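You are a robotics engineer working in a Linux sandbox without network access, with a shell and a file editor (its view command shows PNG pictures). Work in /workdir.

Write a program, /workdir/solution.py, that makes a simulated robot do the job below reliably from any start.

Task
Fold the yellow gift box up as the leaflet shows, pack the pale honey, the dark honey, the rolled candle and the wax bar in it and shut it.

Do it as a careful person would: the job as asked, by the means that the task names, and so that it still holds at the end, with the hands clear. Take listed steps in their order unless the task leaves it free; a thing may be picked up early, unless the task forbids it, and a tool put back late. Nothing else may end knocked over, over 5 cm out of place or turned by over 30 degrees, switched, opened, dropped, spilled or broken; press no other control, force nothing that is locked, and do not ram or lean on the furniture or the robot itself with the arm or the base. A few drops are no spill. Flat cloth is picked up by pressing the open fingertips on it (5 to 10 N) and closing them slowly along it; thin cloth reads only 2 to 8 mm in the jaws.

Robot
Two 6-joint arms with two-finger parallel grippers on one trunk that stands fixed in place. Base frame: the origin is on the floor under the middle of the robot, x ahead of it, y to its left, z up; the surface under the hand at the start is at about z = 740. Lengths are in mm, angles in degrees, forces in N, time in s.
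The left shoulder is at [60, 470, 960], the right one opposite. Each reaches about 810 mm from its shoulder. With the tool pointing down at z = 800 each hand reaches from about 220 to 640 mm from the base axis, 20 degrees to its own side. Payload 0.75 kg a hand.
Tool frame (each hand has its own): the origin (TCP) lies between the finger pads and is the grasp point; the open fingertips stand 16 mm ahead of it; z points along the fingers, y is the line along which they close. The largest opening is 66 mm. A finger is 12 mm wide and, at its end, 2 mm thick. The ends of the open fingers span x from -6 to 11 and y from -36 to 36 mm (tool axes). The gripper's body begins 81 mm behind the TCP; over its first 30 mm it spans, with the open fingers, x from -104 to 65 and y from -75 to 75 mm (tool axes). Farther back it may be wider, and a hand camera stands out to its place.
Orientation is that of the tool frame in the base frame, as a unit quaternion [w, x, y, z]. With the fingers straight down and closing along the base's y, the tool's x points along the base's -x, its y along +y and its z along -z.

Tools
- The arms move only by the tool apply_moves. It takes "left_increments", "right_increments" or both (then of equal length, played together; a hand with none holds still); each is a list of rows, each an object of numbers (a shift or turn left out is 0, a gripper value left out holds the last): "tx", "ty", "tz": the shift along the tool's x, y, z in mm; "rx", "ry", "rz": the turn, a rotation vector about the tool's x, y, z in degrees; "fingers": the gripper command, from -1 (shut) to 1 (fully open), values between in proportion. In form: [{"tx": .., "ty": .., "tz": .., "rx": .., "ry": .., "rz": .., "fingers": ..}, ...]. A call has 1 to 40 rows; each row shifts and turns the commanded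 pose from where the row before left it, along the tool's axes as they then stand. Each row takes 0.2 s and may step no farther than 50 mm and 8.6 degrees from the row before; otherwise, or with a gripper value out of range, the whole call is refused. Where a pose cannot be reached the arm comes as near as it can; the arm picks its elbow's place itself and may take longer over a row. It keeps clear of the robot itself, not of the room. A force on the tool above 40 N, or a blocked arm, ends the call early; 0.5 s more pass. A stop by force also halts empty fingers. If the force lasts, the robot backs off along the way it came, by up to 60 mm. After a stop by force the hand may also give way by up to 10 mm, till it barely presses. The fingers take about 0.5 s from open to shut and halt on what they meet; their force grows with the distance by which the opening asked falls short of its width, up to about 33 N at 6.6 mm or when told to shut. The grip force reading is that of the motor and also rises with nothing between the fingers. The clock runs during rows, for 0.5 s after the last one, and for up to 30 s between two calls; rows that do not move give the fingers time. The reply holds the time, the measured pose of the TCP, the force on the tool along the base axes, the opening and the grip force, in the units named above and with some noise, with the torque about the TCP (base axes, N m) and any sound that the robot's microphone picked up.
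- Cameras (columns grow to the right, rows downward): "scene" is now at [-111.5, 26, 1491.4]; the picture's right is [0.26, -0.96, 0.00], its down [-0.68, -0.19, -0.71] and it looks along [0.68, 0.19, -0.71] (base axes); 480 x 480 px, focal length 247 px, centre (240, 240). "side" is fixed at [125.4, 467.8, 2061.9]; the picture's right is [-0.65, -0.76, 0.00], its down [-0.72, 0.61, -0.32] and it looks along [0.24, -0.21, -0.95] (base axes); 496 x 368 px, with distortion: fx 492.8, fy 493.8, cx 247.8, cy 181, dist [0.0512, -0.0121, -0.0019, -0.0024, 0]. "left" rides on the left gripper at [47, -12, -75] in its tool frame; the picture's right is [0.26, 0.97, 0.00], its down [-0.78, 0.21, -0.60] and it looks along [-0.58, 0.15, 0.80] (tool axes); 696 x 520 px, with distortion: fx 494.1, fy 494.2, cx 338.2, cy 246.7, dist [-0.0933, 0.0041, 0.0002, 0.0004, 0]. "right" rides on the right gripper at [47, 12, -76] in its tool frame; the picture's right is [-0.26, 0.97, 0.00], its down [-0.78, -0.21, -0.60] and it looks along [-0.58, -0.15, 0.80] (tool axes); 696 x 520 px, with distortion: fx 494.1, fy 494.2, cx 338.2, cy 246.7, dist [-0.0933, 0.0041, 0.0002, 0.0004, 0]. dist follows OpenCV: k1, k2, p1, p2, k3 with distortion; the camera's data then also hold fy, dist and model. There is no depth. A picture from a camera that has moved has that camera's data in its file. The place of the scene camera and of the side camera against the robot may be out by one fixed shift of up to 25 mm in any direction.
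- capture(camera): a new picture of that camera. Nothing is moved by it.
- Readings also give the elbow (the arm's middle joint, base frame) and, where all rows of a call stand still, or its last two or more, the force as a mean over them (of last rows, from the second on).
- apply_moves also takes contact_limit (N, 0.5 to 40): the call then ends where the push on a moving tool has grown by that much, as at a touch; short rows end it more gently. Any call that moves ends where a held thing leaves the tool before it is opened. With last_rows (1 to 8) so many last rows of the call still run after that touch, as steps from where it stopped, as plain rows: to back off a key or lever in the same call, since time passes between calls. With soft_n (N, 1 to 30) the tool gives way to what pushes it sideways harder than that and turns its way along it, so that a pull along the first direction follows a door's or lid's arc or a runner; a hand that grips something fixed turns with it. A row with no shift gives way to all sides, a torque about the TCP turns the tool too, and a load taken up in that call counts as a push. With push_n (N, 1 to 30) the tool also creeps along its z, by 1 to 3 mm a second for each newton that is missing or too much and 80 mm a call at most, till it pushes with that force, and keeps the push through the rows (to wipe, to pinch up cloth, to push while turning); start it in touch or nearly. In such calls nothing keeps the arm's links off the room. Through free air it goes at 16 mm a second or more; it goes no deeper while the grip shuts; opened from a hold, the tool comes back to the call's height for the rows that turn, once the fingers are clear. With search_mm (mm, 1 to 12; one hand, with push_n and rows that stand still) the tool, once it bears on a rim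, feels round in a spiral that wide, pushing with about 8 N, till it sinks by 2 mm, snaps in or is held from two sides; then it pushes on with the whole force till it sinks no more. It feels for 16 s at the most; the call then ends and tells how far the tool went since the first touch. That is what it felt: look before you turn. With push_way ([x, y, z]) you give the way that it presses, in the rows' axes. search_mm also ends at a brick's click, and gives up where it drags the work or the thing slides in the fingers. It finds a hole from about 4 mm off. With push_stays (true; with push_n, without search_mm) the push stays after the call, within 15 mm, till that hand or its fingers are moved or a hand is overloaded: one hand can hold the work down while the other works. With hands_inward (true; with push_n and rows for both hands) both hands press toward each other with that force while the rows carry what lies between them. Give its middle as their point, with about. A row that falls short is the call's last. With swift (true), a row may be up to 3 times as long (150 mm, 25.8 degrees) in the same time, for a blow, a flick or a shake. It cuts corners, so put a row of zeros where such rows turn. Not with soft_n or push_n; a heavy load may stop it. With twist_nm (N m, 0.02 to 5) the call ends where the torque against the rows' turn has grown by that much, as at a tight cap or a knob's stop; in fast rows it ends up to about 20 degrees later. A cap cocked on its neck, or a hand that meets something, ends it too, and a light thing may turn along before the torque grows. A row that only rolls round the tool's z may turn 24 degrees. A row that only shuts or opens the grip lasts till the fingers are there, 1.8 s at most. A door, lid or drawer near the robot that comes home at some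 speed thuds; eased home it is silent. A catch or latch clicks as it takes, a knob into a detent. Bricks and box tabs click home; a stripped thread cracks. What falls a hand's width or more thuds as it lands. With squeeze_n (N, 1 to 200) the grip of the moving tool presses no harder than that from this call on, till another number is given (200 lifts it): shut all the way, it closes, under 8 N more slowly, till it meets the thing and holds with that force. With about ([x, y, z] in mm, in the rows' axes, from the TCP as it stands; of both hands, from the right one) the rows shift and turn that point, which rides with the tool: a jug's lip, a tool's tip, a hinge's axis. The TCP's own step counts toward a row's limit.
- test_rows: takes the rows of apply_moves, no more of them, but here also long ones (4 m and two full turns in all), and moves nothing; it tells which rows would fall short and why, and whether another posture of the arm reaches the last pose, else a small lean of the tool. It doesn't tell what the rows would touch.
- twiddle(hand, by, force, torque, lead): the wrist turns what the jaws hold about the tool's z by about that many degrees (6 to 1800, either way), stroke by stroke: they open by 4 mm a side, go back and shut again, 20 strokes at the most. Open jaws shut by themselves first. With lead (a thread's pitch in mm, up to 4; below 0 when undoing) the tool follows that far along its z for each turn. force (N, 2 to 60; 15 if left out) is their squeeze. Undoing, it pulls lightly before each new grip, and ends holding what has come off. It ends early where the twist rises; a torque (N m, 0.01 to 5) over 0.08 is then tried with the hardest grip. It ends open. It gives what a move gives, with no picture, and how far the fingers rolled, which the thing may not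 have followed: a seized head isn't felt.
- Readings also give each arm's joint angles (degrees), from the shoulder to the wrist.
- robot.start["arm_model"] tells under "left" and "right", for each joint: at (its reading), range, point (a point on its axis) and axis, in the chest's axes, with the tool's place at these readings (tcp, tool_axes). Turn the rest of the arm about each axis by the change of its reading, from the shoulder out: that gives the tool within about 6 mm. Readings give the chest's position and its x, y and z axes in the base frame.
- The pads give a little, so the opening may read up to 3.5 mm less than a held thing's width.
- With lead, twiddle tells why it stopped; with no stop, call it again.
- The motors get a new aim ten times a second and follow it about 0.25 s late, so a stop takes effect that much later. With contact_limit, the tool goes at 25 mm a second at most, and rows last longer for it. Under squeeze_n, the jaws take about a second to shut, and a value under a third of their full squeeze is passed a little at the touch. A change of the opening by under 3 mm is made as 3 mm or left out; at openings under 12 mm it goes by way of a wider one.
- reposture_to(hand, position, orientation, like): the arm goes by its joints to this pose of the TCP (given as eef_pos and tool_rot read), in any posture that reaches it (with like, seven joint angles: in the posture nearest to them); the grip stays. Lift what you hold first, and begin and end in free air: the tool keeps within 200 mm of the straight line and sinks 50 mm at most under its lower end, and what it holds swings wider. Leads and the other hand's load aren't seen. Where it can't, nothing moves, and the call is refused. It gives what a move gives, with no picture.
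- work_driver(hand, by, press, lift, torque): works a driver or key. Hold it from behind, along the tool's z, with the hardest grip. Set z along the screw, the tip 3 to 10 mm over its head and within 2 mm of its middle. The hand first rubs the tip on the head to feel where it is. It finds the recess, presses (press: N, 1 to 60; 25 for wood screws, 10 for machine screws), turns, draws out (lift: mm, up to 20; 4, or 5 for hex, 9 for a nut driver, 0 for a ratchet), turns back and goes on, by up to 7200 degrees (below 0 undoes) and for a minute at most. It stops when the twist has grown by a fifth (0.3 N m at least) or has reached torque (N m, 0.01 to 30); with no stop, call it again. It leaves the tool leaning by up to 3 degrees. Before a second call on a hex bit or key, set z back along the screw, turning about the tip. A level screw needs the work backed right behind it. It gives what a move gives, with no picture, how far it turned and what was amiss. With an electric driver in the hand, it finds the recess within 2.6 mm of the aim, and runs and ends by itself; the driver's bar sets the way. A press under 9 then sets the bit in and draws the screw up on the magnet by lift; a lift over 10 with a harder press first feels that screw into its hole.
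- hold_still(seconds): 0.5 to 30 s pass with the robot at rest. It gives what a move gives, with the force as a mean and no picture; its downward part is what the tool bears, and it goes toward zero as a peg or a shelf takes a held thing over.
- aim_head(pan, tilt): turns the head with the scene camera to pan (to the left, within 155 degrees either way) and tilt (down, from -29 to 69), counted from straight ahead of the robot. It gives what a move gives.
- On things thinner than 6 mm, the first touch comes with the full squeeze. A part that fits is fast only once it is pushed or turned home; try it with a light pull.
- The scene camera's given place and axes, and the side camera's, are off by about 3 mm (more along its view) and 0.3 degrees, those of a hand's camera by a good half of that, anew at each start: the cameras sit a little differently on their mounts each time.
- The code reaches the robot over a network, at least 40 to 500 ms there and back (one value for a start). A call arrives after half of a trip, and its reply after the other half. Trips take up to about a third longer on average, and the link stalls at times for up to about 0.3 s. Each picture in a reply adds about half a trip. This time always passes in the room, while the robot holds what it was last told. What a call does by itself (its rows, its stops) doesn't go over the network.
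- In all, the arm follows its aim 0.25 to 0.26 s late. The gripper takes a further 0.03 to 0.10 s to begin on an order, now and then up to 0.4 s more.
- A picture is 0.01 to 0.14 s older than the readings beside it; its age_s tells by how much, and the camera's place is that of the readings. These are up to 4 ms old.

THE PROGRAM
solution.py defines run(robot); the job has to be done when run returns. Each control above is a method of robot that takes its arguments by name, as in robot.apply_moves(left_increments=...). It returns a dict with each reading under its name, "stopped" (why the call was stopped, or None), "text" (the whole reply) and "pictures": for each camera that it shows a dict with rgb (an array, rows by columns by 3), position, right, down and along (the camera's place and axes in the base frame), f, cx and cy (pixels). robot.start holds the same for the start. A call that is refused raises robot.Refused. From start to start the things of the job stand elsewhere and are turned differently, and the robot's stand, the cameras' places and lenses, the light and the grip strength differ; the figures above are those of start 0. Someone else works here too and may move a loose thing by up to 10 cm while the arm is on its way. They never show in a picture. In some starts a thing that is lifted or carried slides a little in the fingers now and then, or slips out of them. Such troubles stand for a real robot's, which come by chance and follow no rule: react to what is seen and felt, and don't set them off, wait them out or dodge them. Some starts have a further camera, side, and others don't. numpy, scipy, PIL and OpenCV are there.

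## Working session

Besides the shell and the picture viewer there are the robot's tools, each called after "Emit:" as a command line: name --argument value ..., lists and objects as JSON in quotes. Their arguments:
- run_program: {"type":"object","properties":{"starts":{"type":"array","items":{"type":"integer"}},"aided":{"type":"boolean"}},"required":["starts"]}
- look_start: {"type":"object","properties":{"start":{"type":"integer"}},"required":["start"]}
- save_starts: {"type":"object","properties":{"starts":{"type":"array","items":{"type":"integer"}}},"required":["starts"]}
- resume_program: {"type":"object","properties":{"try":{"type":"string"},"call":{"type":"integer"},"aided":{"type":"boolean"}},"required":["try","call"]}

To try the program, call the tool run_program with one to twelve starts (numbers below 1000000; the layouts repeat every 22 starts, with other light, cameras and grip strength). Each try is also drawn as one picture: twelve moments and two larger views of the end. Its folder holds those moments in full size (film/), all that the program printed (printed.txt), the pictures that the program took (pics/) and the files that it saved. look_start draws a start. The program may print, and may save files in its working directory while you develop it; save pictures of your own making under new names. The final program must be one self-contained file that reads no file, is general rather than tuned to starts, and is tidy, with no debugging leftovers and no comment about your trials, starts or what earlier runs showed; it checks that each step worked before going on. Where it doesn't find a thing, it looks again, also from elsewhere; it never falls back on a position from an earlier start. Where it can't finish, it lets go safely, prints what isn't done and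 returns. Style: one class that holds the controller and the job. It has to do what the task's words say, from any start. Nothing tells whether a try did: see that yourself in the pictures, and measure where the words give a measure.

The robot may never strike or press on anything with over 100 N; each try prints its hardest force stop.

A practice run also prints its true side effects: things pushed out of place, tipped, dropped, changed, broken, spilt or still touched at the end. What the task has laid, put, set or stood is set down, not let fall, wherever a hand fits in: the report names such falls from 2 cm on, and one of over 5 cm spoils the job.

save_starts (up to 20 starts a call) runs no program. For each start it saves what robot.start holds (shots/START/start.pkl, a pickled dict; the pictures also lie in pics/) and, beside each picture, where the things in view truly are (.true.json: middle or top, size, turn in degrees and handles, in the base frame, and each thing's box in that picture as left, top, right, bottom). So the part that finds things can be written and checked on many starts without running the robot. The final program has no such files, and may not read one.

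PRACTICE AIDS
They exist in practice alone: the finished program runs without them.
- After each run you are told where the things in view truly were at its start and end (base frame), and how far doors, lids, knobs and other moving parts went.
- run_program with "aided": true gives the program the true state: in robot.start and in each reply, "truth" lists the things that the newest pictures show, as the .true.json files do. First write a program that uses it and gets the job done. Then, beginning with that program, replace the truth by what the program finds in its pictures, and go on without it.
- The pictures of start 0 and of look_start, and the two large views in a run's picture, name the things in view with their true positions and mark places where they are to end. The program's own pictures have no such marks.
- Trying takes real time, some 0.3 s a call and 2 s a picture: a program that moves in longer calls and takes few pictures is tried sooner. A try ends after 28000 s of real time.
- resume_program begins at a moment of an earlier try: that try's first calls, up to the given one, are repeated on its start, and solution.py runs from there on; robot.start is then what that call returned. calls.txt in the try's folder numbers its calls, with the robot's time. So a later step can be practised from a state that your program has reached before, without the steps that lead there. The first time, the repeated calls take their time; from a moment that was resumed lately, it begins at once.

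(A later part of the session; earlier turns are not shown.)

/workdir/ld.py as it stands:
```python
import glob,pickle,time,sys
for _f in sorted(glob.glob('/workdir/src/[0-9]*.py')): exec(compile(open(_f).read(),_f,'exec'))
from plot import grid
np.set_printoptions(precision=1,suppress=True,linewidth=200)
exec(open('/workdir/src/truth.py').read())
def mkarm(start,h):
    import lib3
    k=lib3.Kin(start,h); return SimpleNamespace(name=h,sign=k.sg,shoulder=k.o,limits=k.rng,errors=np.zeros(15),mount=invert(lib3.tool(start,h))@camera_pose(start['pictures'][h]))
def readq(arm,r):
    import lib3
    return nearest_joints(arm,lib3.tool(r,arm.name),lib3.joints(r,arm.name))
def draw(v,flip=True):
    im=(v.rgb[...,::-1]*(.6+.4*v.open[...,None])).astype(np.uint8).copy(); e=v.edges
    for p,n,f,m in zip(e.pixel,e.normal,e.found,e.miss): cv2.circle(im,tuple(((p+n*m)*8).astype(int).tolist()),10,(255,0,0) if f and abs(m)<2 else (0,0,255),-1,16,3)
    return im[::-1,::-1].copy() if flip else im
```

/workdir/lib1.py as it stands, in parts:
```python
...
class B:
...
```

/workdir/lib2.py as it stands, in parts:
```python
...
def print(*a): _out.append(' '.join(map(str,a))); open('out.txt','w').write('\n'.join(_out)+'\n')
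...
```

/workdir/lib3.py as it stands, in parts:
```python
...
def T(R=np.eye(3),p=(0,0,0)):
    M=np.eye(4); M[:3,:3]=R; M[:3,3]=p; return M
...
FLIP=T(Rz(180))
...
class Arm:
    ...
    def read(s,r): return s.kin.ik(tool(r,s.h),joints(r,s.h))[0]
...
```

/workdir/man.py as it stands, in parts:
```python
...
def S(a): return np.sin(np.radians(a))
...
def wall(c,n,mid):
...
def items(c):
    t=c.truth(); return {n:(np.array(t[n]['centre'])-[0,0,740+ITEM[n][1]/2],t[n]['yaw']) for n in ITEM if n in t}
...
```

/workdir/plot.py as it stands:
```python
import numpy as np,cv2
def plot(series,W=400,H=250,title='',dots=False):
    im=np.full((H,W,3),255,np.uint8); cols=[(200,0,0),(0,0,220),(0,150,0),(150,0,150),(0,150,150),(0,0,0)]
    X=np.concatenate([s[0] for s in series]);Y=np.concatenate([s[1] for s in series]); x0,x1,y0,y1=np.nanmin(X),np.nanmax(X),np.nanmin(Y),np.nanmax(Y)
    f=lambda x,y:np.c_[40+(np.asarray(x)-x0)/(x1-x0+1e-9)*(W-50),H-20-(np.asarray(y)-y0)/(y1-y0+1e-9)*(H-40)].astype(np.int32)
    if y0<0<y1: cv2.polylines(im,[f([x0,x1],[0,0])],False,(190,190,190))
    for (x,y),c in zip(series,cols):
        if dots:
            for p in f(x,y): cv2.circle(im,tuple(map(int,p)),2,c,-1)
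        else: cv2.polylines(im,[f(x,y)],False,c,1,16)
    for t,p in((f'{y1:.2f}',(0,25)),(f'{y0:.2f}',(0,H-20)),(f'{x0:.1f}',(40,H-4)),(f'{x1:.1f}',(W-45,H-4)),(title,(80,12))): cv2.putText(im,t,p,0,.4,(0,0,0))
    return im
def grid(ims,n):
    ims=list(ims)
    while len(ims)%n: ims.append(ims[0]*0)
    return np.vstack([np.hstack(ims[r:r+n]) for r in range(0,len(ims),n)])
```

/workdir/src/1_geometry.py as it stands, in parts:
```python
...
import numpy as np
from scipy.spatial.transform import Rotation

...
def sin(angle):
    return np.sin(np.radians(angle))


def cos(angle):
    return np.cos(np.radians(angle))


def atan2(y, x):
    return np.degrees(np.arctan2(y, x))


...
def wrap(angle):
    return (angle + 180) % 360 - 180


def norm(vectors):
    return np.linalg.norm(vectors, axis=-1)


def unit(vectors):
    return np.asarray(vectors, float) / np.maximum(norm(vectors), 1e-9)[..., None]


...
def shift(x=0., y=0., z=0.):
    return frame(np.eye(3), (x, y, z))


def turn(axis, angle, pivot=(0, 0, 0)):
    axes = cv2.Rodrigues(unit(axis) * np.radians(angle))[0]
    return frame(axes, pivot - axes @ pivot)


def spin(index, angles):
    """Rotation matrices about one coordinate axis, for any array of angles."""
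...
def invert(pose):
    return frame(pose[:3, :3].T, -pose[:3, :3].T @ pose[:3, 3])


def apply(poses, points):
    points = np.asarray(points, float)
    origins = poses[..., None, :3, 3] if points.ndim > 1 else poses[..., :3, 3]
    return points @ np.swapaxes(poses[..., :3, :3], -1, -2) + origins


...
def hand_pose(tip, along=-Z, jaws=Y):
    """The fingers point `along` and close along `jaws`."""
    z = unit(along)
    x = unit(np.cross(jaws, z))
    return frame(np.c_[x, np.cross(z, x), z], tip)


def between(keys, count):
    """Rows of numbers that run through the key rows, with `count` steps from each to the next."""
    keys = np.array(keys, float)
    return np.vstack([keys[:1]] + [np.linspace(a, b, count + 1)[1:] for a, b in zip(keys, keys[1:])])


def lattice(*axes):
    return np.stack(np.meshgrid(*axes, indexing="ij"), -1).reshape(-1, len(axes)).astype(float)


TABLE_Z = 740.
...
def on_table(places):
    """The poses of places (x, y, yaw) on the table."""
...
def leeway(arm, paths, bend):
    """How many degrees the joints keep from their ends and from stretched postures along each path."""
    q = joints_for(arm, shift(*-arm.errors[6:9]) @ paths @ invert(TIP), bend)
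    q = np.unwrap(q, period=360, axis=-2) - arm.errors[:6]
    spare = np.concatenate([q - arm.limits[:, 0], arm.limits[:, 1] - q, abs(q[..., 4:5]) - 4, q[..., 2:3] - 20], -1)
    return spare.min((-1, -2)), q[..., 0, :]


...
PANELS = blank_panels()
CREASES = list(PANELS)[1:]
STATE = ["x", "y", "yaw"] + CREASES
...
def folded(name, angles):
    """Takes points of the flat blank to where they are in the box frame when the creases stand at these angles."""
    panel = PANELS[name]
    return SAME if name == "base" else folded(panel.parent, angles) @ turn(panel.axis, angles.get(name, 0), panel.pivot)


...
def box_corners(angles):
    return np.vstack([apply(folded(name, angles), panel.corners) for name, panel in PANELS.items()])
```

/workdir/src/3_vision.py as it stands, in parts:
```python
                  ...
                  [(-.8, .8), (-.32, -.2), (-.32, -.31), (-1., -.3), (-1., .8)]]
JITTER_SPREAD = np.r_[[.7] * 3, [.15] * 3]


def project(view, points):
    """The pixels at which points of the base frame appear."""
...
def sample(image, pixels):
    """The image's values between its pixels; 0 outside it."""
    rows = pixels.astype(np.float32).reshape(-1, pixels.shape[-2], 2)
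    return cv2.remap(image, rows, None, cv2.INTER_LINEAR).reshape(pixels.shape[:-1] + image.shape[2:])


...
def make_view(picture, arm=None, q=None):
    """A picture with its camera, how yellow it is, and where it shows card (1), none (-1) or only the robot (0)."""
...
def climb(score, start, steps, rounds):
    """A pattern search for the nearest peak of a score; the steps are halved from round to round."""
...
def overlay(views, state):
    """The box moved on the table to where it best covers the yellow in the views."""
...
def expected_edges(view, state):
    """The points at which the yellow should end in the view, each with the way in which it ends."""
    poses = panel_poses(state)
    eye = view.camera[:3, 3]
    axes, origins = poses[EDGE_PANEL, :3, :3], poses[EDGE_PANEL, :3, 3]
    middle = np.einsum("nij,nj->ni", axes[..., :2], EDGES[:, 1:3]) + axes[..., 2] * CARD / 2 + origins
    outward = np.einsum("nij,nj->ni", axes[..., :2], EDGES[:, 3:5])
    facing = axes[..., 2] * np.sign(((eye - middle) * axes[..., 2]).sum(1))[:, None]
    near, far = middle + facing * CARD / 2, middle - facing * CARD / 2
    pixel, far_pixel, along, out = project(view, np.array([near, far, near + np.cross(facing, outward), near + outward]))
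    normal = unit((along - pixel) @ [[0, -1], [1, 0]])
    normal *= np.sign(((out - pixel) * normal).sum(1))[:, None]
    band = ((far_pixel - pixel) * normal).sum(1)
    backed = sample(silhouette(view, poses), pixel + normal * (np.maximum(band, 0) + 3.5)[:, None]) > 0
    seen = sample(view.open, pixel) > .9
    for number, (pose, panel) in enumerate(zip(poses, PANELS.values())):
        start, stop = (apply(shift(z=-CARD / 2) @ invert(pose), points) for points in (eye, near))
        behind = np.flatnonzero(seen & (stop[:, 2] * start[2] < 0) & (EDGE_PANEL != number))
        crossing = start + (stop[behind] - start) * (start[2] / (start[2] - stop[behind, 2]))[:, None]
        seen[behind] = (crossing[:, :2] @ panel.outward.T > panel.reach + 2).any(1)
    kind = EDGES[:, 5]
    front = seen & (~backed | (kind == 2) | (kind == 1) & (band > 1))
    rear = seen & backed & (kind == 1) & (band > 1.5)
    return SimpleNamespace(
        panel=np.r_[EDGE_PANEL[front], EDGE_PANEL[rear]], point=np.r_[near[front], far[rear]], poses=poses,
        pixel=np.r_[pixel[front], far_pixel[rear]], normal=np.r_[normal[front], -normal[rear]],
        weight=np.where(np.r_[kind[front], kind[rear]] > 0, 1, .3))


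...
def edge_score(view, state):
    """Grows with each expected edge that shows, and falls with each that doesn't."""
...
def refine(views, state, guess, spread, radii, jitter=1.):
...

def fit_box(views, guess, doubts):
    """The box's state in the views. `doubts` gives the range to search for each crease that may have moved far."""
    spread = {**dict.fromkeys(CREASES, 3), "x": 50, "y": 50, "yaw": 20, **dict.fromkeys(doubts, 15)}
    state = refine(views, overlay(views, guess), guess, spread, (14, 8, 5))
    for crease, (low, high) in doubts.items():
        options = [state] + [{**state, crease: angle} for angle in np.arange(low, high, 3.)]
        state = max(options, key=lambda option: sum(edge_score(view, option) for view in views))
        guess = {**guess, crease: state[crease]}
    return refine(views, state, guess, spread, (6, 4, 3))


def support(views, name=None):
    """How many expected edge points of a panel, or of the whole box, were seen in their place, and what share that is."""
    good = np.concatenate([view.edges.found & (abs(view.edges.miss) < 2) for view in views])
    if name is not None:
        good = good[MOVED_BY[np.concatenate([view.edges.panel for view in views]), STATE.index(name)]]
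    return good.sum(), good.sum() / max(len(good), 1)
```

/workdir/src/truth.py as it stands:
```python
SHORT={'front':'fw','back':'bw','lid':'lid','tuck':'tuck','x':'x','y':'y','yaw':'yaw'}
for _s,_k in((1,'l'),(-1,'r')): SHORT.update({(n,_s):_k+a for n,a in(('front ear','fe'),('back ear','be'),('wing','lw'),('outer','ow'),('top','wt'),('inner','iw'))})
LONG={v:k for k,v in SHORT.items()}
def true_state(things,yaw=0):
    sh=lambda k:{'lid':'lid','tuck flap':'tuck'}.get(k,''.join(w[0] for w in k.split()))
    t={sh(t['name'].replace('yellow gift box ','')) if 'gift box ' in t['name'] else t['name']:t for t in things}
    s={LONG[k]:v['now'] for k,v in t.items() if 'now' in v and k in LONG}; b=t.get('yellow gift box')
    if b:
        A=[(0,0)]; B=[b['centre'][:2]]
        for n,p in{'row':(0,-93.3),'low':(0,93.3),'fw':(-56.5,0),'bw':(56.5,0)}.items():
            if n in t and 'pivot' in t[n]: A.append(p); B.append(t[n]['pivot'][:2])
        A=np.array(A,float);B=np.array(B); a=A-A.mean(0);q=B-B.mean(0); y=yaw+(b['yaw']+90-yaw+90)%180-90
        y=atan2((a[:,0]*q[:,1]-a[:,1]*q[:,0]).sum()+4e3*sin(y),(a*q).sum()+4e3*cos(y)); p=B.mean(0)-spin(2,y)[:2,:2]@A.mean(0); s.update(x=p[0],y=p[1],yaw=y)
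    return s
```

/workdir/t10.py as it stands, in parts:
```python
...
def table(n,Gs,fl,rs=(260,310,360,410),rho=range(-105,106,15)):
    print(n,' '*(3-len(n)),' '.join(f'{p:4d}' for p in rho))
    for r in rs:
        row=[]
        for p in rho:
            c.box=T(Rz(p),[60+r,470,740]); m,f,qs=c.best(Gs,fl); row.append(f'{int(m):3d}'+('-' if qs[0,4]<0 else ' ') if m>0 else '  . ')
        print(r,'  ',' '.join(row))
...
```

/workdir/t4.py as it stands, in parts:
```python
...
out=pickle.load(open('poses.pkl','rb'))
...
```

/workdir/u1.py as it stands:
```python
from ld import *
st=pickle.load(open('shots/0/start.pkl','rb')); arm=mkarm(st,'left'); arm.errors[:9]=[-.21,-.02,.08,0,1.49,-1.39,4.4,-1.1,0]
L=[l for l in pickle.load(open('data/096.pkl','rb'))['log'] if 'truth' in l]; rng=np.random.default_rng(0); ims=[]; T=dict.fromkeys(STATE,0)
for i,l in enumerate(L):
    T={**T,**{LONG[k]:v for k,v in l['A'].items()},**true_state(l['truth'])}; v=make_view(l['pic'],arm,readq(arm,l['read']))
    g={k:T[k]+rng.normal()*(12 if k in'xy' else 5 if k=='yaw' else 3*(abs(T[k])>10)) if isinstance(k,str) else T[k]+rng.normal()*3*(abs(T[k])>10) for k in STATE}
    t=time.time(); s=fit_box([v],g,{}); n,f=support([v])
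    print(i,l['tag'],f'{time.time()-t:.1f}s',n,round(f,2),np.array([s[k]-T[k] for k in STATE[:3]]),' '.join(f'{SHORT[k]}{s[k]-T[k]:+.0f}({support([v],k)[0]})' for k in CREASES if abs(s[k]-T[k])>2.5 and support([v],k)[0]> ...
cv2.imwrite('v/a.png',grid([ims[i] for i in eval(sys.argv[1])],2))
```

View /workdir/v/a.png

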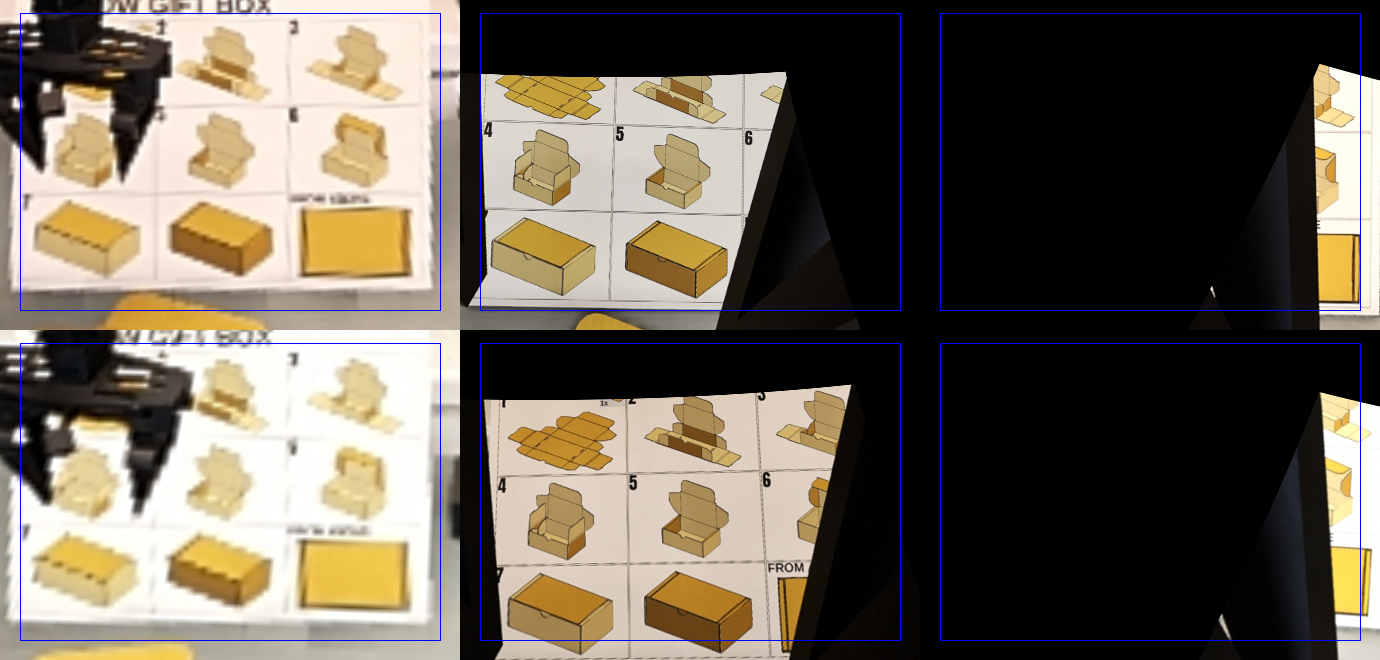

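```bash
cd /workdir && python3 - <<'E'
s=open('src/3_vision.py').read()
s=s.replace("""        seen[behind] = (crossing[:, :2] @ panel.outward.T > panel.reach + 2).any(1)
""","""        seen[behind] = (crossing[:, :2] @ panel.outward.T > panel.reach + 2).any(1) | (norm(crossing - stop[behind]) < 3)
""")
a=s.index("def fit_box"); b=s.index("def support")
s=s[:a]+'''def fit_box(views, guess, spread, doubts):
    """The box's state in the views. `doubts` gives the range to search for each crease that may have moved far."""
    def score(option):
        return sum(edge_score(view, option) for view in views)

    spread = {**spread, **LOOSE, **dict.fromkeys(doubts, 15)}
    rough = overlay(views, guess)
    starts = [guess] + [dict(rough, x=rough["x"] + x, y=rough["y"] + y) for x, y in lattice((-18, -9, 0, 9), (-8, 0, 8))]
    state = max((refine(views, start, guess, spread, (14, 8, 5), jitter=0) for start in starts), key=score)
    for crease, (low, high) in doubts.items():
        state = max([state] + [{**state, crease: angle} for angle in np.arange(low, high, 2.)], key=score)
        guess = {**guess, crease: state[crease]}
    return refine(views, state, guess, spread, (6, 4, 3))


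'''+s[b:]
s=s.replace("JITTER_SPREAD = np.r_[[.7] * 3, [.15] * 3]\n","JITTER_SPREAD = np.r_[[.7] * 3, [.15] * 3]\nLOOSE = {\"x\": 50, \"y\": 50, \"yaw\": 20}\n")
open('src/3_vision.py','w').write(s)
s=open('u1.py').read()
s=s.replace("t=time.time(); s=fit_box([v],g,{});","""sp={k:(.7 if i>=28 and SHORT[k][-2:] in('fw','bw','ow','fe','be') else 1.5 if abs(T[k])<3 else 4) for k in CREASES}; g.update({k:T[k]+rng.normal()*sp[k]*.7 for k in CREASES})
    t=time.time(); s=fit_box([v],g,sp,{});""").replace("    print(i,","    if i>21 or i%4==0: print(i,").replace("; ims.append(draw(v))","\n    ims.append(draw(v))")
open('u1.py','w').write(s)
E
python3 u1.py "[2,22,28,44]"
cat > src/4_room.py <<'E'
# ---------------------------------------------------------------- seeing the room

LEAFLET_LEAN, LEAFLET_WIDTH, LEAFLET_DEPTH, LEAFLET_HEIGHT = 36, 420, 193, 265
MAP_X, MAP_Y = np.arange(0, 1000, 5), np.arange(-700, 900, 5)
MAP = lattice(MAP_X, MAP_Y, [TABLE_Z]).reshape(len(MAP_X), len(MAP_Y), 3)


def find_blank(view):
    """The place of the flat blank that fits the view best, and what share of its outline's area agrees."""
    card = np.pad(sample(view.card, project(view, MAP)), 62)
    best = (-1, None)
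    for yaw in range(-180, 180, 3):
        shape = np.zeros((125, 125), np.float32)
        for panel in PANELS.values():
            cells = apply(turn(Z, yaw), panel.corners)[:, 1::-1] / 5 + 62
            cv2.fillConvexPoly(shape, cells.round().astype(np.int32), 1)
        agreement = cv2.matchTemplate(card, 2 * shape - cv2.dilate(shape, np.ones((7, 7))), cv2.TM_CCORR) / shape.sum()
        i, j = np.unravel_index(agreement.argmax(), agreement.shape)
        best = max(best, (agreement[i, j], (MAP_X[i], MAP_Y[j], yaw)), key=lambda option: option[0])
    return best


def leaflet_likeness(views, places, pitch):
    """How well a leaflet, white with three rows of three yellow drawings, fits the views with its foot at each place."""
    across, up = lattice(np.arange(-200, 201, pitch), np.arange(5, 280, pitch)).T
    aside, above = abs(wrap(across * 360 / 135)) * 135 / 360, abs(wrap((up - 49) * 360 / 92)) * 92 / 360
    drawn = np.where(up < 95, (aside / 53) ** 3 + (above / 34) ** 3 < 1, .6 * (np.hypot(aside / 31, above / 36) < 1))
    points = apply(on_table(places), np.c_[up * sin(LEAFLET_LEAN), across, up * cos(LEAFLET_LEAN)])
    total = shown = 0
    for view in views:
        tint, seen = (sample(image, project(view, points)) for image in (view.tint, view.open))
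        count = seen.sum(-1, keepdims=True) + 1e-6
        a, b = (seen * (values - (values * seen).sum(-1, keepdims=True) / count) for values in (tint, drawn))
        total = total + count[..., 0] * (a * b).sum(-1) / np.sqrt((a * a + 1e-3 * seen).sum(-1) * (b * b).sum(-1) + 1e-6)
        shown = shown + count[..., 0]
    return total / (shown + .15 * len(drawn))


def find_leaflet(view):
    places = lattice(np.arange(400, 950, 20), np.arange(-300, 700, 20), np.arange(-45, 46, 15))
    scores = np.concatenate([leaflet_likeness([view], part, 20) for part in np.array_split(places, 20)])
    peaks = [climb(lambda place: leaflet_likeness([view], place, 10), places[index], (8, 8, 4), 3)
             for index in np.argsort(-scores)[:12]]
    return max(peaks, key=lambda peak: peak[1])


def find_table(view, inside):
    """The outline of the part of the table that the view shows round a point on it, as rows (nx, ny, offset)."""
    rgb, card = (sample(image, project(view, MAP)) for image in (view.rgb, view.card))
    grey = (rgb.min(2) > .72 * rgb.max(2)) & (rgb.max(2) > 95)
    top = cv2.morphologyEx((grey | (card > 0)).astype(np.uint8), cv2.MORPH_CLOSE, np.ones((3, 3)))
    top = cv2.morphologyEx(top * (MAP[..., 0] > 230), cv2.MORPH_OPEN, np.ones((7, 7)))
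    labels = cv2.connectedComponents(top)[1]
    label = np.bincount(labels[(norm(MAP[..., :2] - inside) < 150) & (top > 0)]).argmax()
    return ConvexHull(MAP[labels == label][:, :2]).equations


E
sed -i 's/^from scipy.spatial.transform import Rotation/from scipy.spatial import ConvexHull\nfrom scipy.spatial.transform import Rotation/' src/1_geometry.py
cat > u2.py <<'E'
from ld import *
import json
R=[]; ims=[]
for n in range(20):
    st=pickle.load(open(f'shots/{n}/start.pkl','rb')); th=[t for f in glob.glob(f'shots/{n}/pics/*.true.json') for t in json.load(open(f))['things']]; T=true_state(th); T=np.array([T[k] for k in STATE[:3]])
    t=time.time(); v=make_view(st['pictures']['scene']); s,p=find_blank(v); v.camera=shift(*(T-p)[:2])@v.camera; lf,ls=find_leaflet(v); tb=find_table(v,T[:2])
    print(n,f'{time.time()-t:.1f}s {s:.2f}',p-T,lf,round(ls,2))
    it={t['name']:t for t in th}; P=np.array([it[k]['centre'][:2] for k in('pale honey','dark honey','rolled candle','wax bar') if k in it])
    R.append(dict(box=T,leaflet=lf,table=tb,items=P,board=it.get('honey gift fittings board')))
    im=sample(v.rgb,project(v,MAP)); im[(MAP[...,:2]@tb[:,:2].T+tb[:,2]).max(2)>0]*=(1,.5,1); ims.append(im[150:20:-1,:40:-1,::-1].astype(np.uint8))
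pickle.dump(R,open('data/rooms.pkl','wb')); cv2.imwrite('v/a.png',grid(ims,5))
for r in R:
    if r['board'] and len(r['items'])==4: print(((r['items']-r['board']['centre'][:2])@spin(2,r['board']['yaw'])[:2,:2]).round().ravel(),r['board']['size'])
E
python3 u2.py
```

```text
0 steered 0.3s 203 1.0 [-0.1  2.3  0.2] 
4 off 0.3s 151 0.92 [-0.   0.4  0.2] 
8 off 0.3s 310 0.81 [-1.   0.8  0.2] lfe-6(17)
12 rfe 0.3s 199 0.87 [-0.5  1.   0.4] 
16 rbe 0.3s 229 0.88 [-0.5  1.   0.1] fw-3(59)
20 rock 0.4s 301 0.79 [-0.3  1.2  0.1] rfe-3(4)
22 rock 0.4s 308 0.81 [-0.3  1.4  0.2] 
23 rock 0.3s 333 0.93 [-1.6  0.8  0. ] 
24 seat 0.4s 302 0.82 [-0.8  1.1  0. ] row-3(21)
25 seat 0.4s 329 0.92 [-2.8  1.1  0.1] rbe+4(11) row-3(13)
26 tucked 0.4s 249 0.7 [0.  0.9 0.4] lwt-4(26) row-4(16)
27 tucked 0.3s 298 0.81 [-0.7 -0.1  0.4] lwt-5(27) row-7(16)
28 tucked 0.3s 216 0.68 [0.7 0.6 0.2] 
29 tucked 0.3s 246 0.75 [-1.8 -0.1  0.3] rwt+5(13)
30 carry 0.3s 192 0.75 [0.3 1.5 0.3] lwt-6(22)
31 carry 0.3s 226 0.68 [-0.7  1.1  0.2] 
32 pale honey 0.4s 173 0.67 [-0.8  1.4  0.4] 
33 pale honey 0.4s 256 0.69 [-0.4  0.6  0.4] rwt+4(8)
34 dark honey 0.3s 171 0.72 [-0.4  1.8  0.2] rwt-4(13)
35 dark honey 0.3s 244 0.73 [-0.3  0.9  0.3] 
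36 rolled candle 0.4s 197 0.68 [-0.5  1.5  0.4] 
37 rolled candle 0.4s 216 0.63 [-0.5  1.   0.5] rwt-5(10)
38 wax bar 0.3s 185 0.74 [-0.5  1.1  0.2] lwt+5(20) rwt-4(13)
39 wax bar 0.4s 229 0.63 [-0.6  0.5  0.2] 
40 carry 0.3s 167 0.53 [ 0.9 -0.2  0.1] 
41 carry 0.3s 221 0.71 [-0.2  1.4 -0. ] lwt+5(23)
42 wing 0.3s 159 0.56 [ 0.9 -0.1  0.4] rlw-5(7)
43 wing 0.3s 203 0.61 [1.1 0.5 0.3] 
44 crease 0.4s 219 0.61 [ 1.5 -0.1  0.4] rlw-4(5)
45 crease 0.4s 221 0.58 [1.5 0.4 0.3] lwt-4(17)
46 shut 0.3s 147 0.5 [ 1.2 -0.4  0.3] rwt-6(8)
0 0.9s 1.12 [34.   0.8 -0.8] [746. 334. -10.] 0.64
1 0.8s 1.13 [16.4  7.   1.3] [776. 352.  -5.] 0.69
2 0.7s 1.12 [ 4.8 15.   1. ] [724. 400.   6.] 0.66
3 0.8s 0.98 [13.8 19.1  0.7] [614. 366. -14.] 0.69
4 0.7s 1.13 [ 3.2  2.  -1.3] [716. 292.   9.] 0.61
5 0.7s 1.00 [ 7.5 10.  -1.2] [600. 214.  -7.] 0.67
6 0.7s 1.10 [ 8.6 12.1  0.2] [624. 476.  10.] 0.69
7 0.8s 1.07 [-9.4  6.1  0.7] [728. 178. -13.] 0.65
8 0.7s 1.01 [16.  21.8 -1.3] [638. 278.   3.] 0.67
9 0.7s 1.16 [ 5.  16.6  0.2] [748. 278.   5.] 0.63
10 0.7s 1.05 [ 6.2  1.8 -1.1] [710. 146.  -6.] 0.66
11 0.7s 1.11 [31.9 10.   1.9] [694. 108.  -7.] 0.62
12 0.7s 1.14 [27.4  6.6 -0.9] [674. 224.   5.] 0.61
13 0.7s 1.13 [9.9 0.  0. ] [674. 412.  15.] 0.67
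14 0.7s 1.04 [ 7.  17.9  1. ] [630. 398.  -4.] 0.68
15 0.7s 0.86 [24.2 20.1 -2.1] [562. 262.  14.] 0.69
16 0.7s 1.09 [21.   5.   1.3] [676. 258.  10.] 0.69
17 0.7s 1.12 [-10.    5.   -0.1] [670. 458.   9.] 0.59
18 0.7s 1.13 [ 2.8  3.2 -0.3] [742. 250.  -4.] 0.64
19 0.7s 0.91 [19.8 17.5  0.8] [592. 338.   9.] 0.69
[-40.  50.  40.  50. -41. -50.  40. -50.] [160.0, 200.0, 8.0]
[-40.  50.  40.  50. -40. -50.  41. -50.] [160.0, 200.0, 8.0]
[-39.  50.  40.  50. -40. -50.  40. -51.] [160.0, 200.0, 8.0]
[-39.  50.  40.  49. -41. -50.  39. -50.] [160.0, 200.0, 8.0]
[-40.  50.  40.  50. -40. -50.  40. -50.] [160.0, 200.0, 8.0]
[-39.  50.  40.  51. -40. -49.  40. -50.] [160.0, 200.0, 8.0]
[-40.  49.  40.  50. -39. -51.  40. -50.] [160.0, 200.0, 8.0]
[-40.  49.  40.  49. -41. -50.  39. -50.] [160.0, 200.0, 8.0]
[-40.  50.  40.  50. -40. -50.  41. -50.] [160.0, 200.0, 8.0]
[-40.  49.  40.  50. -40. -51.  40. -50.] [160.0, 200.0, 8.0]
[-40.  50.  41.  50. -40. -50.  40. -50.] [160.0, 200.0, 8.0]
```

View /workdir/v/a.png

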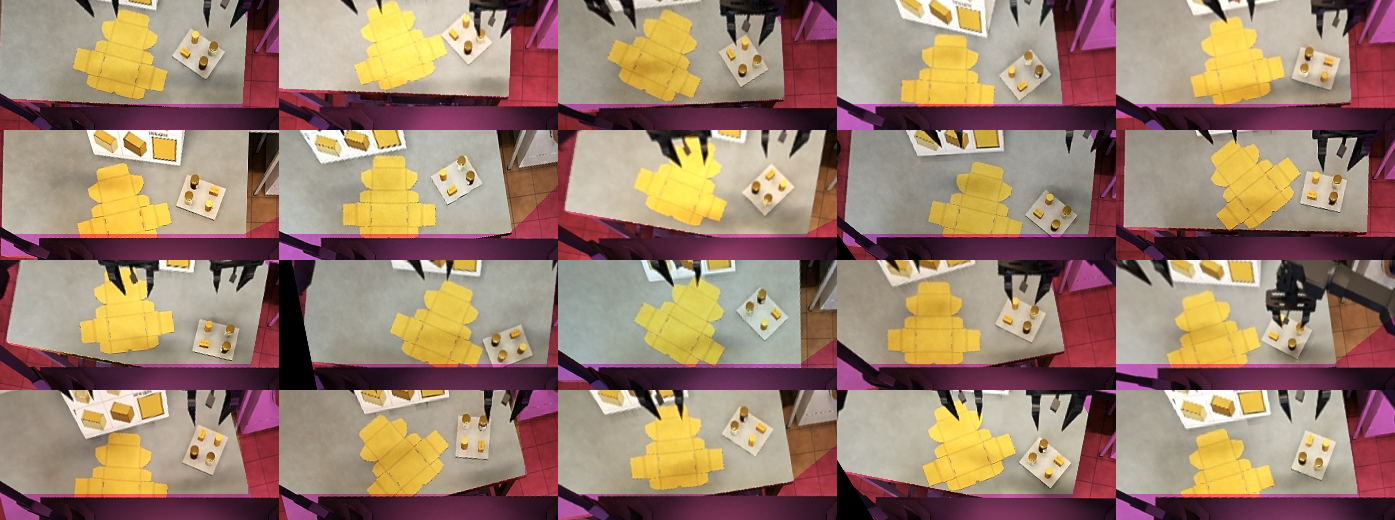

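```bash
cd /workdir && cat > src/2_grips.py <<'E'
# ---------------------------------------------------------------- the hand's ways round the box, in the box frame

WALL = {1: "back", -1: "front"}
EAR = {1: "back ear", -1: "front ear"}
UPRIGHT = 89.3
EARS_IN = {"front": 85, "back": 72, **{(ear, side): 80 for ear in EAR.values() for side in (1, -1)}}
TRAY = {crease: UPRIGHT for crease in CREASES if "lid" not in PANELS[crease].moved_by}
# Width and height; how high and how far past its middle it is gripped; the hand's lean; its place in the box.
GOODS = {"pale honey": SimpleNamespace(width=40, height=39, grip=(3, 0, 20), lean=36, slot=(25, -40)),
         "dark honey": SimpleNamespace(width=40, height=39, grip=(3, 0, 20), lean=36, slot=(25, 11)),
         "rolled candle": SimpleNamespace(width=32, height=34, grip=(4, 0, 17), lean=25, slot=(-9, -15)),
         "wax bar": SimpleNamespace(width=26, height=20, grip=(0, 0, 6), lean=27, slot=(3, 48))}


def steering_grip():
    """Both fingertips on the flat left back ear, 57 mm apart."""
    return hand_pose((88, 116.5, CARD), jaws=(-44, 39, 0))


def carrying_grip(angle):
    return folded("front", {"front": angle}) @ hand_pose((-76.5, 0, CARD / 2), X, Z)


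def prying_pose(end, height, lean, width):
    """One fingertip is on the flat wall beside its left ear, and the hand leans about that fingertip."""
    return turn(X, lean, (0, 79.5, height)) @ hand_pose((85 * end, 81.5 + width / 2, height))


def wall_pose(end, wall, ear):
    """Holds the left ear of a wall."""
    pose = hand_pose((98 * end, 122, CARD / 2), (-cos(52) * end, -sin(52), 0), end * Z)
    return folded((EAR[end], 1), {WALL[end]: wall, (EAR[end], 1): ear}) @ pose


def wall_path(end, start, stop):
    """Swings a wall by its ear, which is bent so that the hand stays above the table."""
    keys = np.array([(0, 48, 0), (20, 42, 0), (40, 33, 0), (60, 22, 0), (80, 8, -1), (100, -5, -2), (120, -15, -2), (154, -24, -2)])
    walls = np.linspace(start, stop, int(abs(stop - start) / 20) + 2)
    ears, drops = (np.interp(walls, keys[:, 0], keys[:, column]) for column in (1, 2))
    return [shift(z=drop) @ wall_pose(end, wall, ear) for wall, ear, drop in zip(walls, ears, drops)]


def ear_pose(end, side, outward, away, roll, width):
    """One fingertip pins the flat side wall while the other sweeps the ear in; the hand leans outward and away."""
    gap, beyond = (44, 38.5) if end > 0 else (42, 41)
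    up = unit((-end * sin(away) / cos(away), side * sin(outward) / cos(outward), 1))
    jaws = np.array([end * cos(roll), -side * sin(roll), 0])
    jaws = unit(jaws - Z * (jaws @ up) / up[2])
    pose = hand_pose((end * (56.5 - gap), side * (90 + beyond), CARD) + jaws * width / 2, -up, side * jaws)
    return shift(z=5.2 * abs(pose[2, 0]) + 2 * max(jaws[2], 0)) @ pose


def ear_stages(end, count):
    if end > 0:
        return between([(46, -3, 5, 66), (46, 0, 12, 27), (42, 22, 36, 24), (26, 28, 54, 32), (8, 27, 60, 66)], count)
    return between([(36, -2, 4, 66), (36, 2, 12, 27), (33, 16, 30, 26), (22, 22, 50, 28), (2, 18, 60, 66)], count)


def rocking_grip(side, angle):
    return folded("front", {"front": angle}) @ hand_pose((-76.5, -20 * side, CARD / 2), (cos(25), side * sin(25), 0), -side * Z)


def rocked(side, roll):
    """The box rolled over the crease of a side wall that lies on the table."""
    return turn(-Y, np.interp(roll, (40, 90), (0, 22)), (-58.2, 0, 0)) @ turn(-side * X, roll, (0, 93.3 * side, CARD / 2))


def back_ear_grip(side, wall, ear):
    pose = hand_pose((100.5, 121 * side, CARD / 2), (-cos(39), -side * sin(39), 0), -side * Z)
    return folded(("back ear", side), {"back": wall, ("back ear", side): ear}) @ pose


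def side_pose(side, y, z, lean, width=0):
    """Puts the outer fingertip (the inner one if width is negative) at y and z, the hand leaning outward."""
    return (shift(-8, side * y, z) @ turn(X, -side * lean)
            @ hand_pose((0, -side * width / 2, 5.2 * sin(22)), (sin(22), 0, -cos(22))))


def side_path(side, outer, top, inner):
    """Holds the inner wall, and with it raises the outer wall and begins to roll over it."""
    path = []
    for outer, top, inner in between([(outer, top, inner), (70, 8, 8), (83, 21, 13), (88, 44, 17)], 4):
        slopes = np.cumsum([outer, top, inner])
        lengths = np.array([63, 6.9, 45])
        path.append(side_pose(side, 93.3 + lengths @ cos(slopes), CARD / 2 + lengths @ sin(slopes), 90 - slopes[2]))
    return path


def goods_grip(name, foot, heading, lean):
    return shift(*foot) @ turn(Z, heading) @ hand_pose(GOODS[name].grip, (sin(lean), 0, -cos(lean)))


def packing_path(name):
    """Comes in over the right wall and down to the thing's place."""
    pose = goods_grip(name, (*GOODS[name].slot, CARD), 0, GOODS[name].lean)
    return [shift(-20, -170 - pose[1, 3], 75) @ pose, shift(-10, 0, 75) @ pose, shift(z=45) @ pose, pose]


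def holding_pose(heading):
    """The shut right hand, lying nearly flat, bears on the right wall."""
    return hand_pose((-5, -79, 68), (cos(heading) * sin(70), sin(heading) * sin(70), -cos(70)), Z)


def wing_pose(side, angle, lid=0):
    pose = hand_pose((195.6, 130 * side, CARD / 2), (-cos(18), -side * sin(18), 0), -side * Z)
    return folded(("wing", side), {"back": UPRIGHT, "lid": lid, ("wing", side): angle}) @ pose


def tuck_pose(angle, slant, lid=0):
    pose = hand_pose((273.2, 0, CARD / 2), (-cos(slant), -sin(slant), 0), Z)
    return folded("tuck", {"back": UPRIGHT, "lid": lid, "tuck": angle}) @ pose


def closing_path(tuck, count):
    """Poses and widths: one finger on the lid and one on the tuck flap curl the flap in and lead it behind the front wall."""
    keys = [(0, tuck - 12, 5, 30, 0), (0, tuck, 10, 30, 0), (12, 70, 25, 15, 0), (16, 90, 38, 4, 0), (18, 108, 42, 0, 0),
            (35, 108, 42, -1, 4), (55, 108, 42, -1, 9), (66, 108, 42, -1, 12)]
    poses, widths = [], []
    for lid, tuck, behind, gap, ahead in between(keys, count):
        angles = {"back": UPRIGHT, "lid": lid, "tuck": tuck}
        on_lid, on_tuck = apply(folded("lid", angles), (229.2 - behind, 0, -gap)), apply(folded("tuck", angles), (267.2, 0, 0))
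        jaws = unit(on_lid - on_tuck)
        widths.append(min(66, norm(on_lid - on_tuck)))
        poses.append(shift(ahead) @ hand_pose(on_tuck + jaws * widths[-1] / 2, np.cross(Y, jaws), jaws))
    return poses, widths


def lid_pose(lid, lean, width):
    """The rear fingertip on the lid."""
    spot = apply(folded("lid", {"back": UPRIGHT, "lid": lid}), (187.2, 0, 0)) + 12 * X
    return shift(*spot) @ turn(Y, -lean) @ hand_pose((-width / 2, 0, 0), jaws=X)


def stage(paths, shapes):
    """What a stage of the job needs of the box's place: paths (one of each group has to be in reach) and free room."""
    groups = [np.array(group).reshape(-1, *np.shape(group)[-3:]) for group in paths]
    room = np.vstack(shapes + [apply(group[0], HAND_CORNERS).reshape(-1, 3) for group in groups])
    return SimpleNamespace(groups=groups, room=room[np.unique(room // 12, axis=0, return_index=True)[1]])


def either_way(path):
    return [path, [pose @ FLIP for pose in path]]


def stages():
    def prying(end):
        return [prying_pose(end, 70, 0, 66)] + [prying_pose(end, 2, lean, 61) for lean in (0, 15, 30, 47)]

    carrying = either_way([carrying_grip(85)])
    flaps_up = {**EARS_IN, ("outer", 1): 44, ("outer", -1): 44}
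    return {
        "back wall": stage([prying(1), [shift(0, 22, 0) @ wall_pose(1, 0, 48)] + wall_path(1, 0, 120)],
                           [box_corners({"back": angle}) for angle in (0, 30, 120)]),
        "front wall": stage([wall_path(1, 90, 154), prying(-1), [shift(0, 22, 0) @ wall_pose(-1, 0, 48)] + wall_path(-1, 0, 154),
                             carrying], [box_corners({"back": back, "front": front}) for back, front in ((147, 0), (80, 25))]),
        "ears": stage([[ear_pose(end, side, *keys) for keys in ear_stages(end, 3)] for end in (1, -1) for side in (1, -1)]
                      + [carrying], [box_corners(EARS_IN)]),
        "rocking": stage([[rocked(side, roll) @ rocking_grip(side, 90) for roll in range(0, 93, 23)] for side in (1, -1)],
                         [box_corners(EARS_IN)] + [apply(rocked(side, roll), box_corners({**EARS_IN, ("outer", side): roll}))
                                                   for side in (1, -1) for roll in (45, 70, 92)]),
        "sides": stage([side_path(side, 42, 0, 0) + [side_pose(side, 50, 65, lean) for lean in (-40, -20, 0, 15)]
                        + [side_pose(side, 88, 18, lean) for lean in (6, -21)] for side in (1, -1)]
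                       + [[back_ear_grip(1, 72, 78), back_ear_grip(1, 92, 90)], carrying], [box_corners(flaps_up)]),
        "packing": stage([packing_path(name) for name in GOODS] + [carrying], [box_corners(TRAY)]),
        "lid": stage([[wing_pose(side, angle) for angle in range(0, 165, 20)] for side in (1, -1)]
                     + [sum((either_way([tuck_pose(angle, slant) for angle in range(0, 101, 10)]) for slant in (0, 25, -25)), []),
                        either_way(closing_path(56, 1)[0] + [lid_pose(89, -8, 66)]), carrying], [box_corners(TRAY)])}


E
cat >> src/4_room.py <<'E'
def clearance(room, points):
    """How far each point keeps from the leaflet, the goods on their board, the robot's deck and the left arm's foot."""
    height = points[..., 2] - TABLE_Z
    deck = np.maximum(points[..., 0] - 185, np.maximum(height - 93, 40 - height))
    foot = np.maximum(norm(points[..., :2] - (60, 470)) - 90, 40 - height)
    behind, across, _ = np.moveaxis(apply(invert(on_table(room.leaflet)), points), -1, 0)
    leaflet = np.max([height * sin(LEAFLET_LEAN) - behind * cos(LEAFLET_LEAN), -behind, behind - LEAFLET_DEPTH,
                      abs(across) - LEAFLET_WIDTH / 2, height - LEAFLET_HEIGHT], 0)
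    beside = (abs(apply(invert(on_table(room.board)), points)[..., :2]) - (80, 100)).max(-1)
    return np.min([deck, foot, leaflet, np.maximum(beside, 3 * (height - 8)), np.maximum(beside + 18, 2 * (height - room.load))], 0)


E
cat > u3.py <<'E'
from ld import *
st=pickle.load(open('shots/0/start.pkl','rb')); L=mkarm(st,'left'); R=mkarm(st,'right'); S=stages()
pol=lattice(np.arange(200,500,10),np.arange(-40,100,5)); base=np.c_[60+pol[:,0],470+0*pol[:,0],pol[:,1]]
def reach(s,places): return np.min([np.max([leeway(L,on_table(places)[:,None]@p,b)[0] for p in g for b in(1,-1)],0) for g in s.groups],0)
M={k:reach(s,base) for k,s in S.items()}
for k,m in M.items(): ok=m>5; print(k,len(S[k].room),m.max().round(),pol[m.argmax()],pol[ok].min(0),pol[ok].max(0))
for n,r in enumerate(pickle.load(open('data/rooms.pkl','rb'))):
    P=r['items']
    if len(P)<4 and not r['board']: print(n,'noboard',P); continue
    bd=(*P.mean(0),atan2(*(P[1]-P[0])[::-1])) if len(P)==4 else (*r['board']['centre'][:2],r['board']['yaw']); room=SimpleNamespace(leaflet=r['leaflet'],board=bd,load=47); cur=r['box']; out=[]; t=time.time()
    for k,s in S.items():
        ok=M[k]>0; az=np.arange(-60,40,3.)[:,None]; pl=np.stack([60+pol[ok,0]*cos(az),470+pol[ok,0]*sin(az),az+pol[ok,1]],-1).reshape(-1,3); m=np.tile(M[k][ok],len(az)); B=on_table(pl)
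        if k=='lid':
            room.load=8; h=atan2(pl[:,1]+470-75,pl[:,0]-60-20)-pl[:,2]; H=np.array([holding_pose(a) for a in h]); m=np.minimum(m,leeway(R,(B@H)[:,None],-1)[0]+3); m[abs(h-92)>20]=0
        c=clearance(room,apply(B,s.room)).min(1); c=np.minimum(c,-(pl[:,:2]@r['table'][:,:2].T+r['table'][:,2]).max(1)-35)
        sc=np.minimum(np.minimum(2*m,c),30)-.01*norm((pl-cur)*(1,1,3))*(3 if k=='back wall' else 1); i=sc.argmax(); cur=pl[i]; out.append(f'{cur[0]:.0f},{cur[1]:.0f},{cur[2]:.0f} m{m[i]:.0f} c{c[i]:.0f}')
    print(n,r['box'].round(),' | '.join(out))
E
python3 u3.py
```

```text
back wall 439 26.0 [310.  50.] [200. -40.] [490.  85.]
front wall 574 22.0 [400.  20.] [200. -40.] [490.  40.]
ears 1082 15.0 [300.   0.] [200. -40.] [440.  50.]
rocking 620 33.0 [320.   0.] [200. -40.] [490.  40.]
sides 964 14.0 [390.   0.] [330. -20.] [490.  20.]
packing 410 32.0 [320.  85.] [200. -40.] [490.  95.]
lid 886 27.0 [350.  50.] [200. -40.] [410.  85.]
0 [401. 294. -14.] 354,300,5 m15 c43 | 407,293,-12 m20 c31 | 360,454,-3 m15 c32 | 398,434,-1 m29 c31 | 448,429,-6 m14 c99 | 451,387,28 m15 c116 | 389,280,-45 m10 c30
1 [454. 288.  20.] 444,299,31 m15 c30 | 497,328,12 m22 c32 | 360,454,-3 m15 c32 | 398,434,-1 m29 c31 | 448,429,-6 m14 c99 | 451,387,28 m15 c115 | 389,280,-45 m10 c30
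2 [405. 415. -25.] 307,390,-3 m15 c37 | 369,387,-25 m16 c34 | 360,454,-3 m15 c32 | 398,434,-1 m29 c31 | 448,429,-6 m14 c89 | 451,387,28 m15 c95 | 389,280,-45 m10 c30
3 [286. 341.  -4.] 310,457,12 m16 c31 | 416,414,-9 m16 c30 | 360,454,-3 m15 c32 | 398,434,-1 m29 c31 | 448,429,-6 m14 c71 | 451,387,28 m15 c59 | 389,280,-45 m10 c30
4 [367. 288.  13.] 372,290,15 m19 c40 | 425,284,-7 m21 c32 | 360,454,-3 m15 c32 | 398,434,-1 m29 c31 | 448,429,-6 m14 c99 | 451,387,28 m15 c116 | 389,280,-45 m10 c30
5 [292. 275.  13.] 330,456,17 m16 c33 | 416,414,-9 m16 c30 | 360,454,-3 m15 c32 | 398,434,-1 m29 c31 | 448,429,-6 m14 c99 | 451,387,28 m15 c69 | 389,280,-45 m10 c30
6 [331. 348.  -0.] 318,338,-2 m16 c32 | 371,332,-24 m18 c33 | 360,454,-3 m15 c32 | 398,434,-1 m29 c31 | 448,429,-6 m14 c89 | 451,387,28 m15 c68 | 389,280,-45 m10 c30
7 [424. 284. -22.] 370,268,7 m15 c56 | 415,265,-10 m21 c32 | 360,454,-3 m15 c32 | 398,434,-1 m29 c31 | 448,429,-6 m14 c99 | 451,387,28 m15 c116 | 389,280,-45 m10 c30
8 [294. 208. -14.] 300,230,-10 m15 c30 | 367,247,-26 m19 c32 | 360,454,-3 m15 c32 | 398,434,-1 m29 c31 | 448,429,-6 m14 c99 | 451,387,28 m15 c90 | 389,280,-45 m10 c30
9 [430. 183.  39.] 410,187,41 m15 c33 | 476,230,5 m18 c32 | 360,454,-3 m15 c32 | 398,434,-1 m29 c31 | 448,429,-6 m14 c99 | 451,387,28 m15 c116 | 389,280,-45 m10 c30
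10 [414. 263.   7.] 398,275,15 m16 c34 | 443,275,-2 m22 c30 | 360,454,-3 m15 c32 | 398,434,-1 m29 c31 | 448,429,-6 m14 c99 | 451,387,28 m15 c116 | 389,280,-45 m10 c30
11 [353. 105. -23.] 301,138,-4 m15 c31 | 371,159,-25 m18 c36 | 360,454,-3 m15 c32 | 398,434,-1 m29 c31 | 448,429,-6 m14 c99 | 451,387,28 m15 c116 | 389,280,-45 m10 c30
12 [378. 288. -29.] 335,270,-1 m15 c39 | 398,275,-15 m20 c30 | 360,454,-3 m15 c32 | 398,434,-1 m29 c31 | 448,429,-6 m14 c99 | 451,387,28 m15 c116 | 389,280,-45 m10 c30
13 [350. 410.   0.] 321,400,5 m16 c39 | 393,399,-17 m16 c31 | 360,454,-3 m15 c32 | 398,434,-1 m29 c31 | 448,429,-6 m14 c89 | 451,387,28 m15 c116 | 389,280,-45 m10 c30
14 [303. 407.  17.] 301,405,10 m20 c31 | 438,430,-1 m16 c32 | 360,454,-3 m15 c32 | 400,470,0 m32 c38 | 450,470,0 m14 c64 | 458,428,34 m15 c72 | 399,297,-32 m7 c15
15 [251. 295.  -4.] 284,556,6 m7 c14 | 416,414,-9 m16 c30 | 360,454,-3 m15 c32 | 398,434,-1 m29 c31 | 448,429,-6 m14 c31 | 383,401,28 m15 c61 | 389,280,-45 m10 c30
16 [364. 250.  41.] 348,237,21 m22 c33 | 425,284,-7 m21 c32 | 360,454,-3 m15 c32 | 398,434,-1 m29 c31 | 448,429,-6 m14 c99 | 451,387,28 m15 c116 | 389,280,-45 m10 c30
17 [380. 300.   6.] 372,290,10 m16 c32 | 425,284,-7 m21 c32 | 360,454,-3 m15 c32 | 398,434,-1 m29 c31 | 448,429,-6 m14 c99 | 451,387,28 m15 c106 | 389,280,-45 m10 c30
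18 [402. 237.  21.] 404,247,22 m16 c50 | 432,255,-5 m22 c30 | 360,454,-3 m15 c32 | 398,434,-1 m29 c31 | 448,429,-6 m14 c99 | 451,387,28 m15 c116 | 389,280,-45 m10 c30
19 [265. 337.  17.] 293,237,-15 m14 c23 | 427,372,-5 m19 c30 | 360,454,-3 m15 c32 | 398,434,-1 m29 c31 | 448,429,-6 m14 c49 | 451,387,28 m15 c48 | 389,280,-45 m10 c30
```

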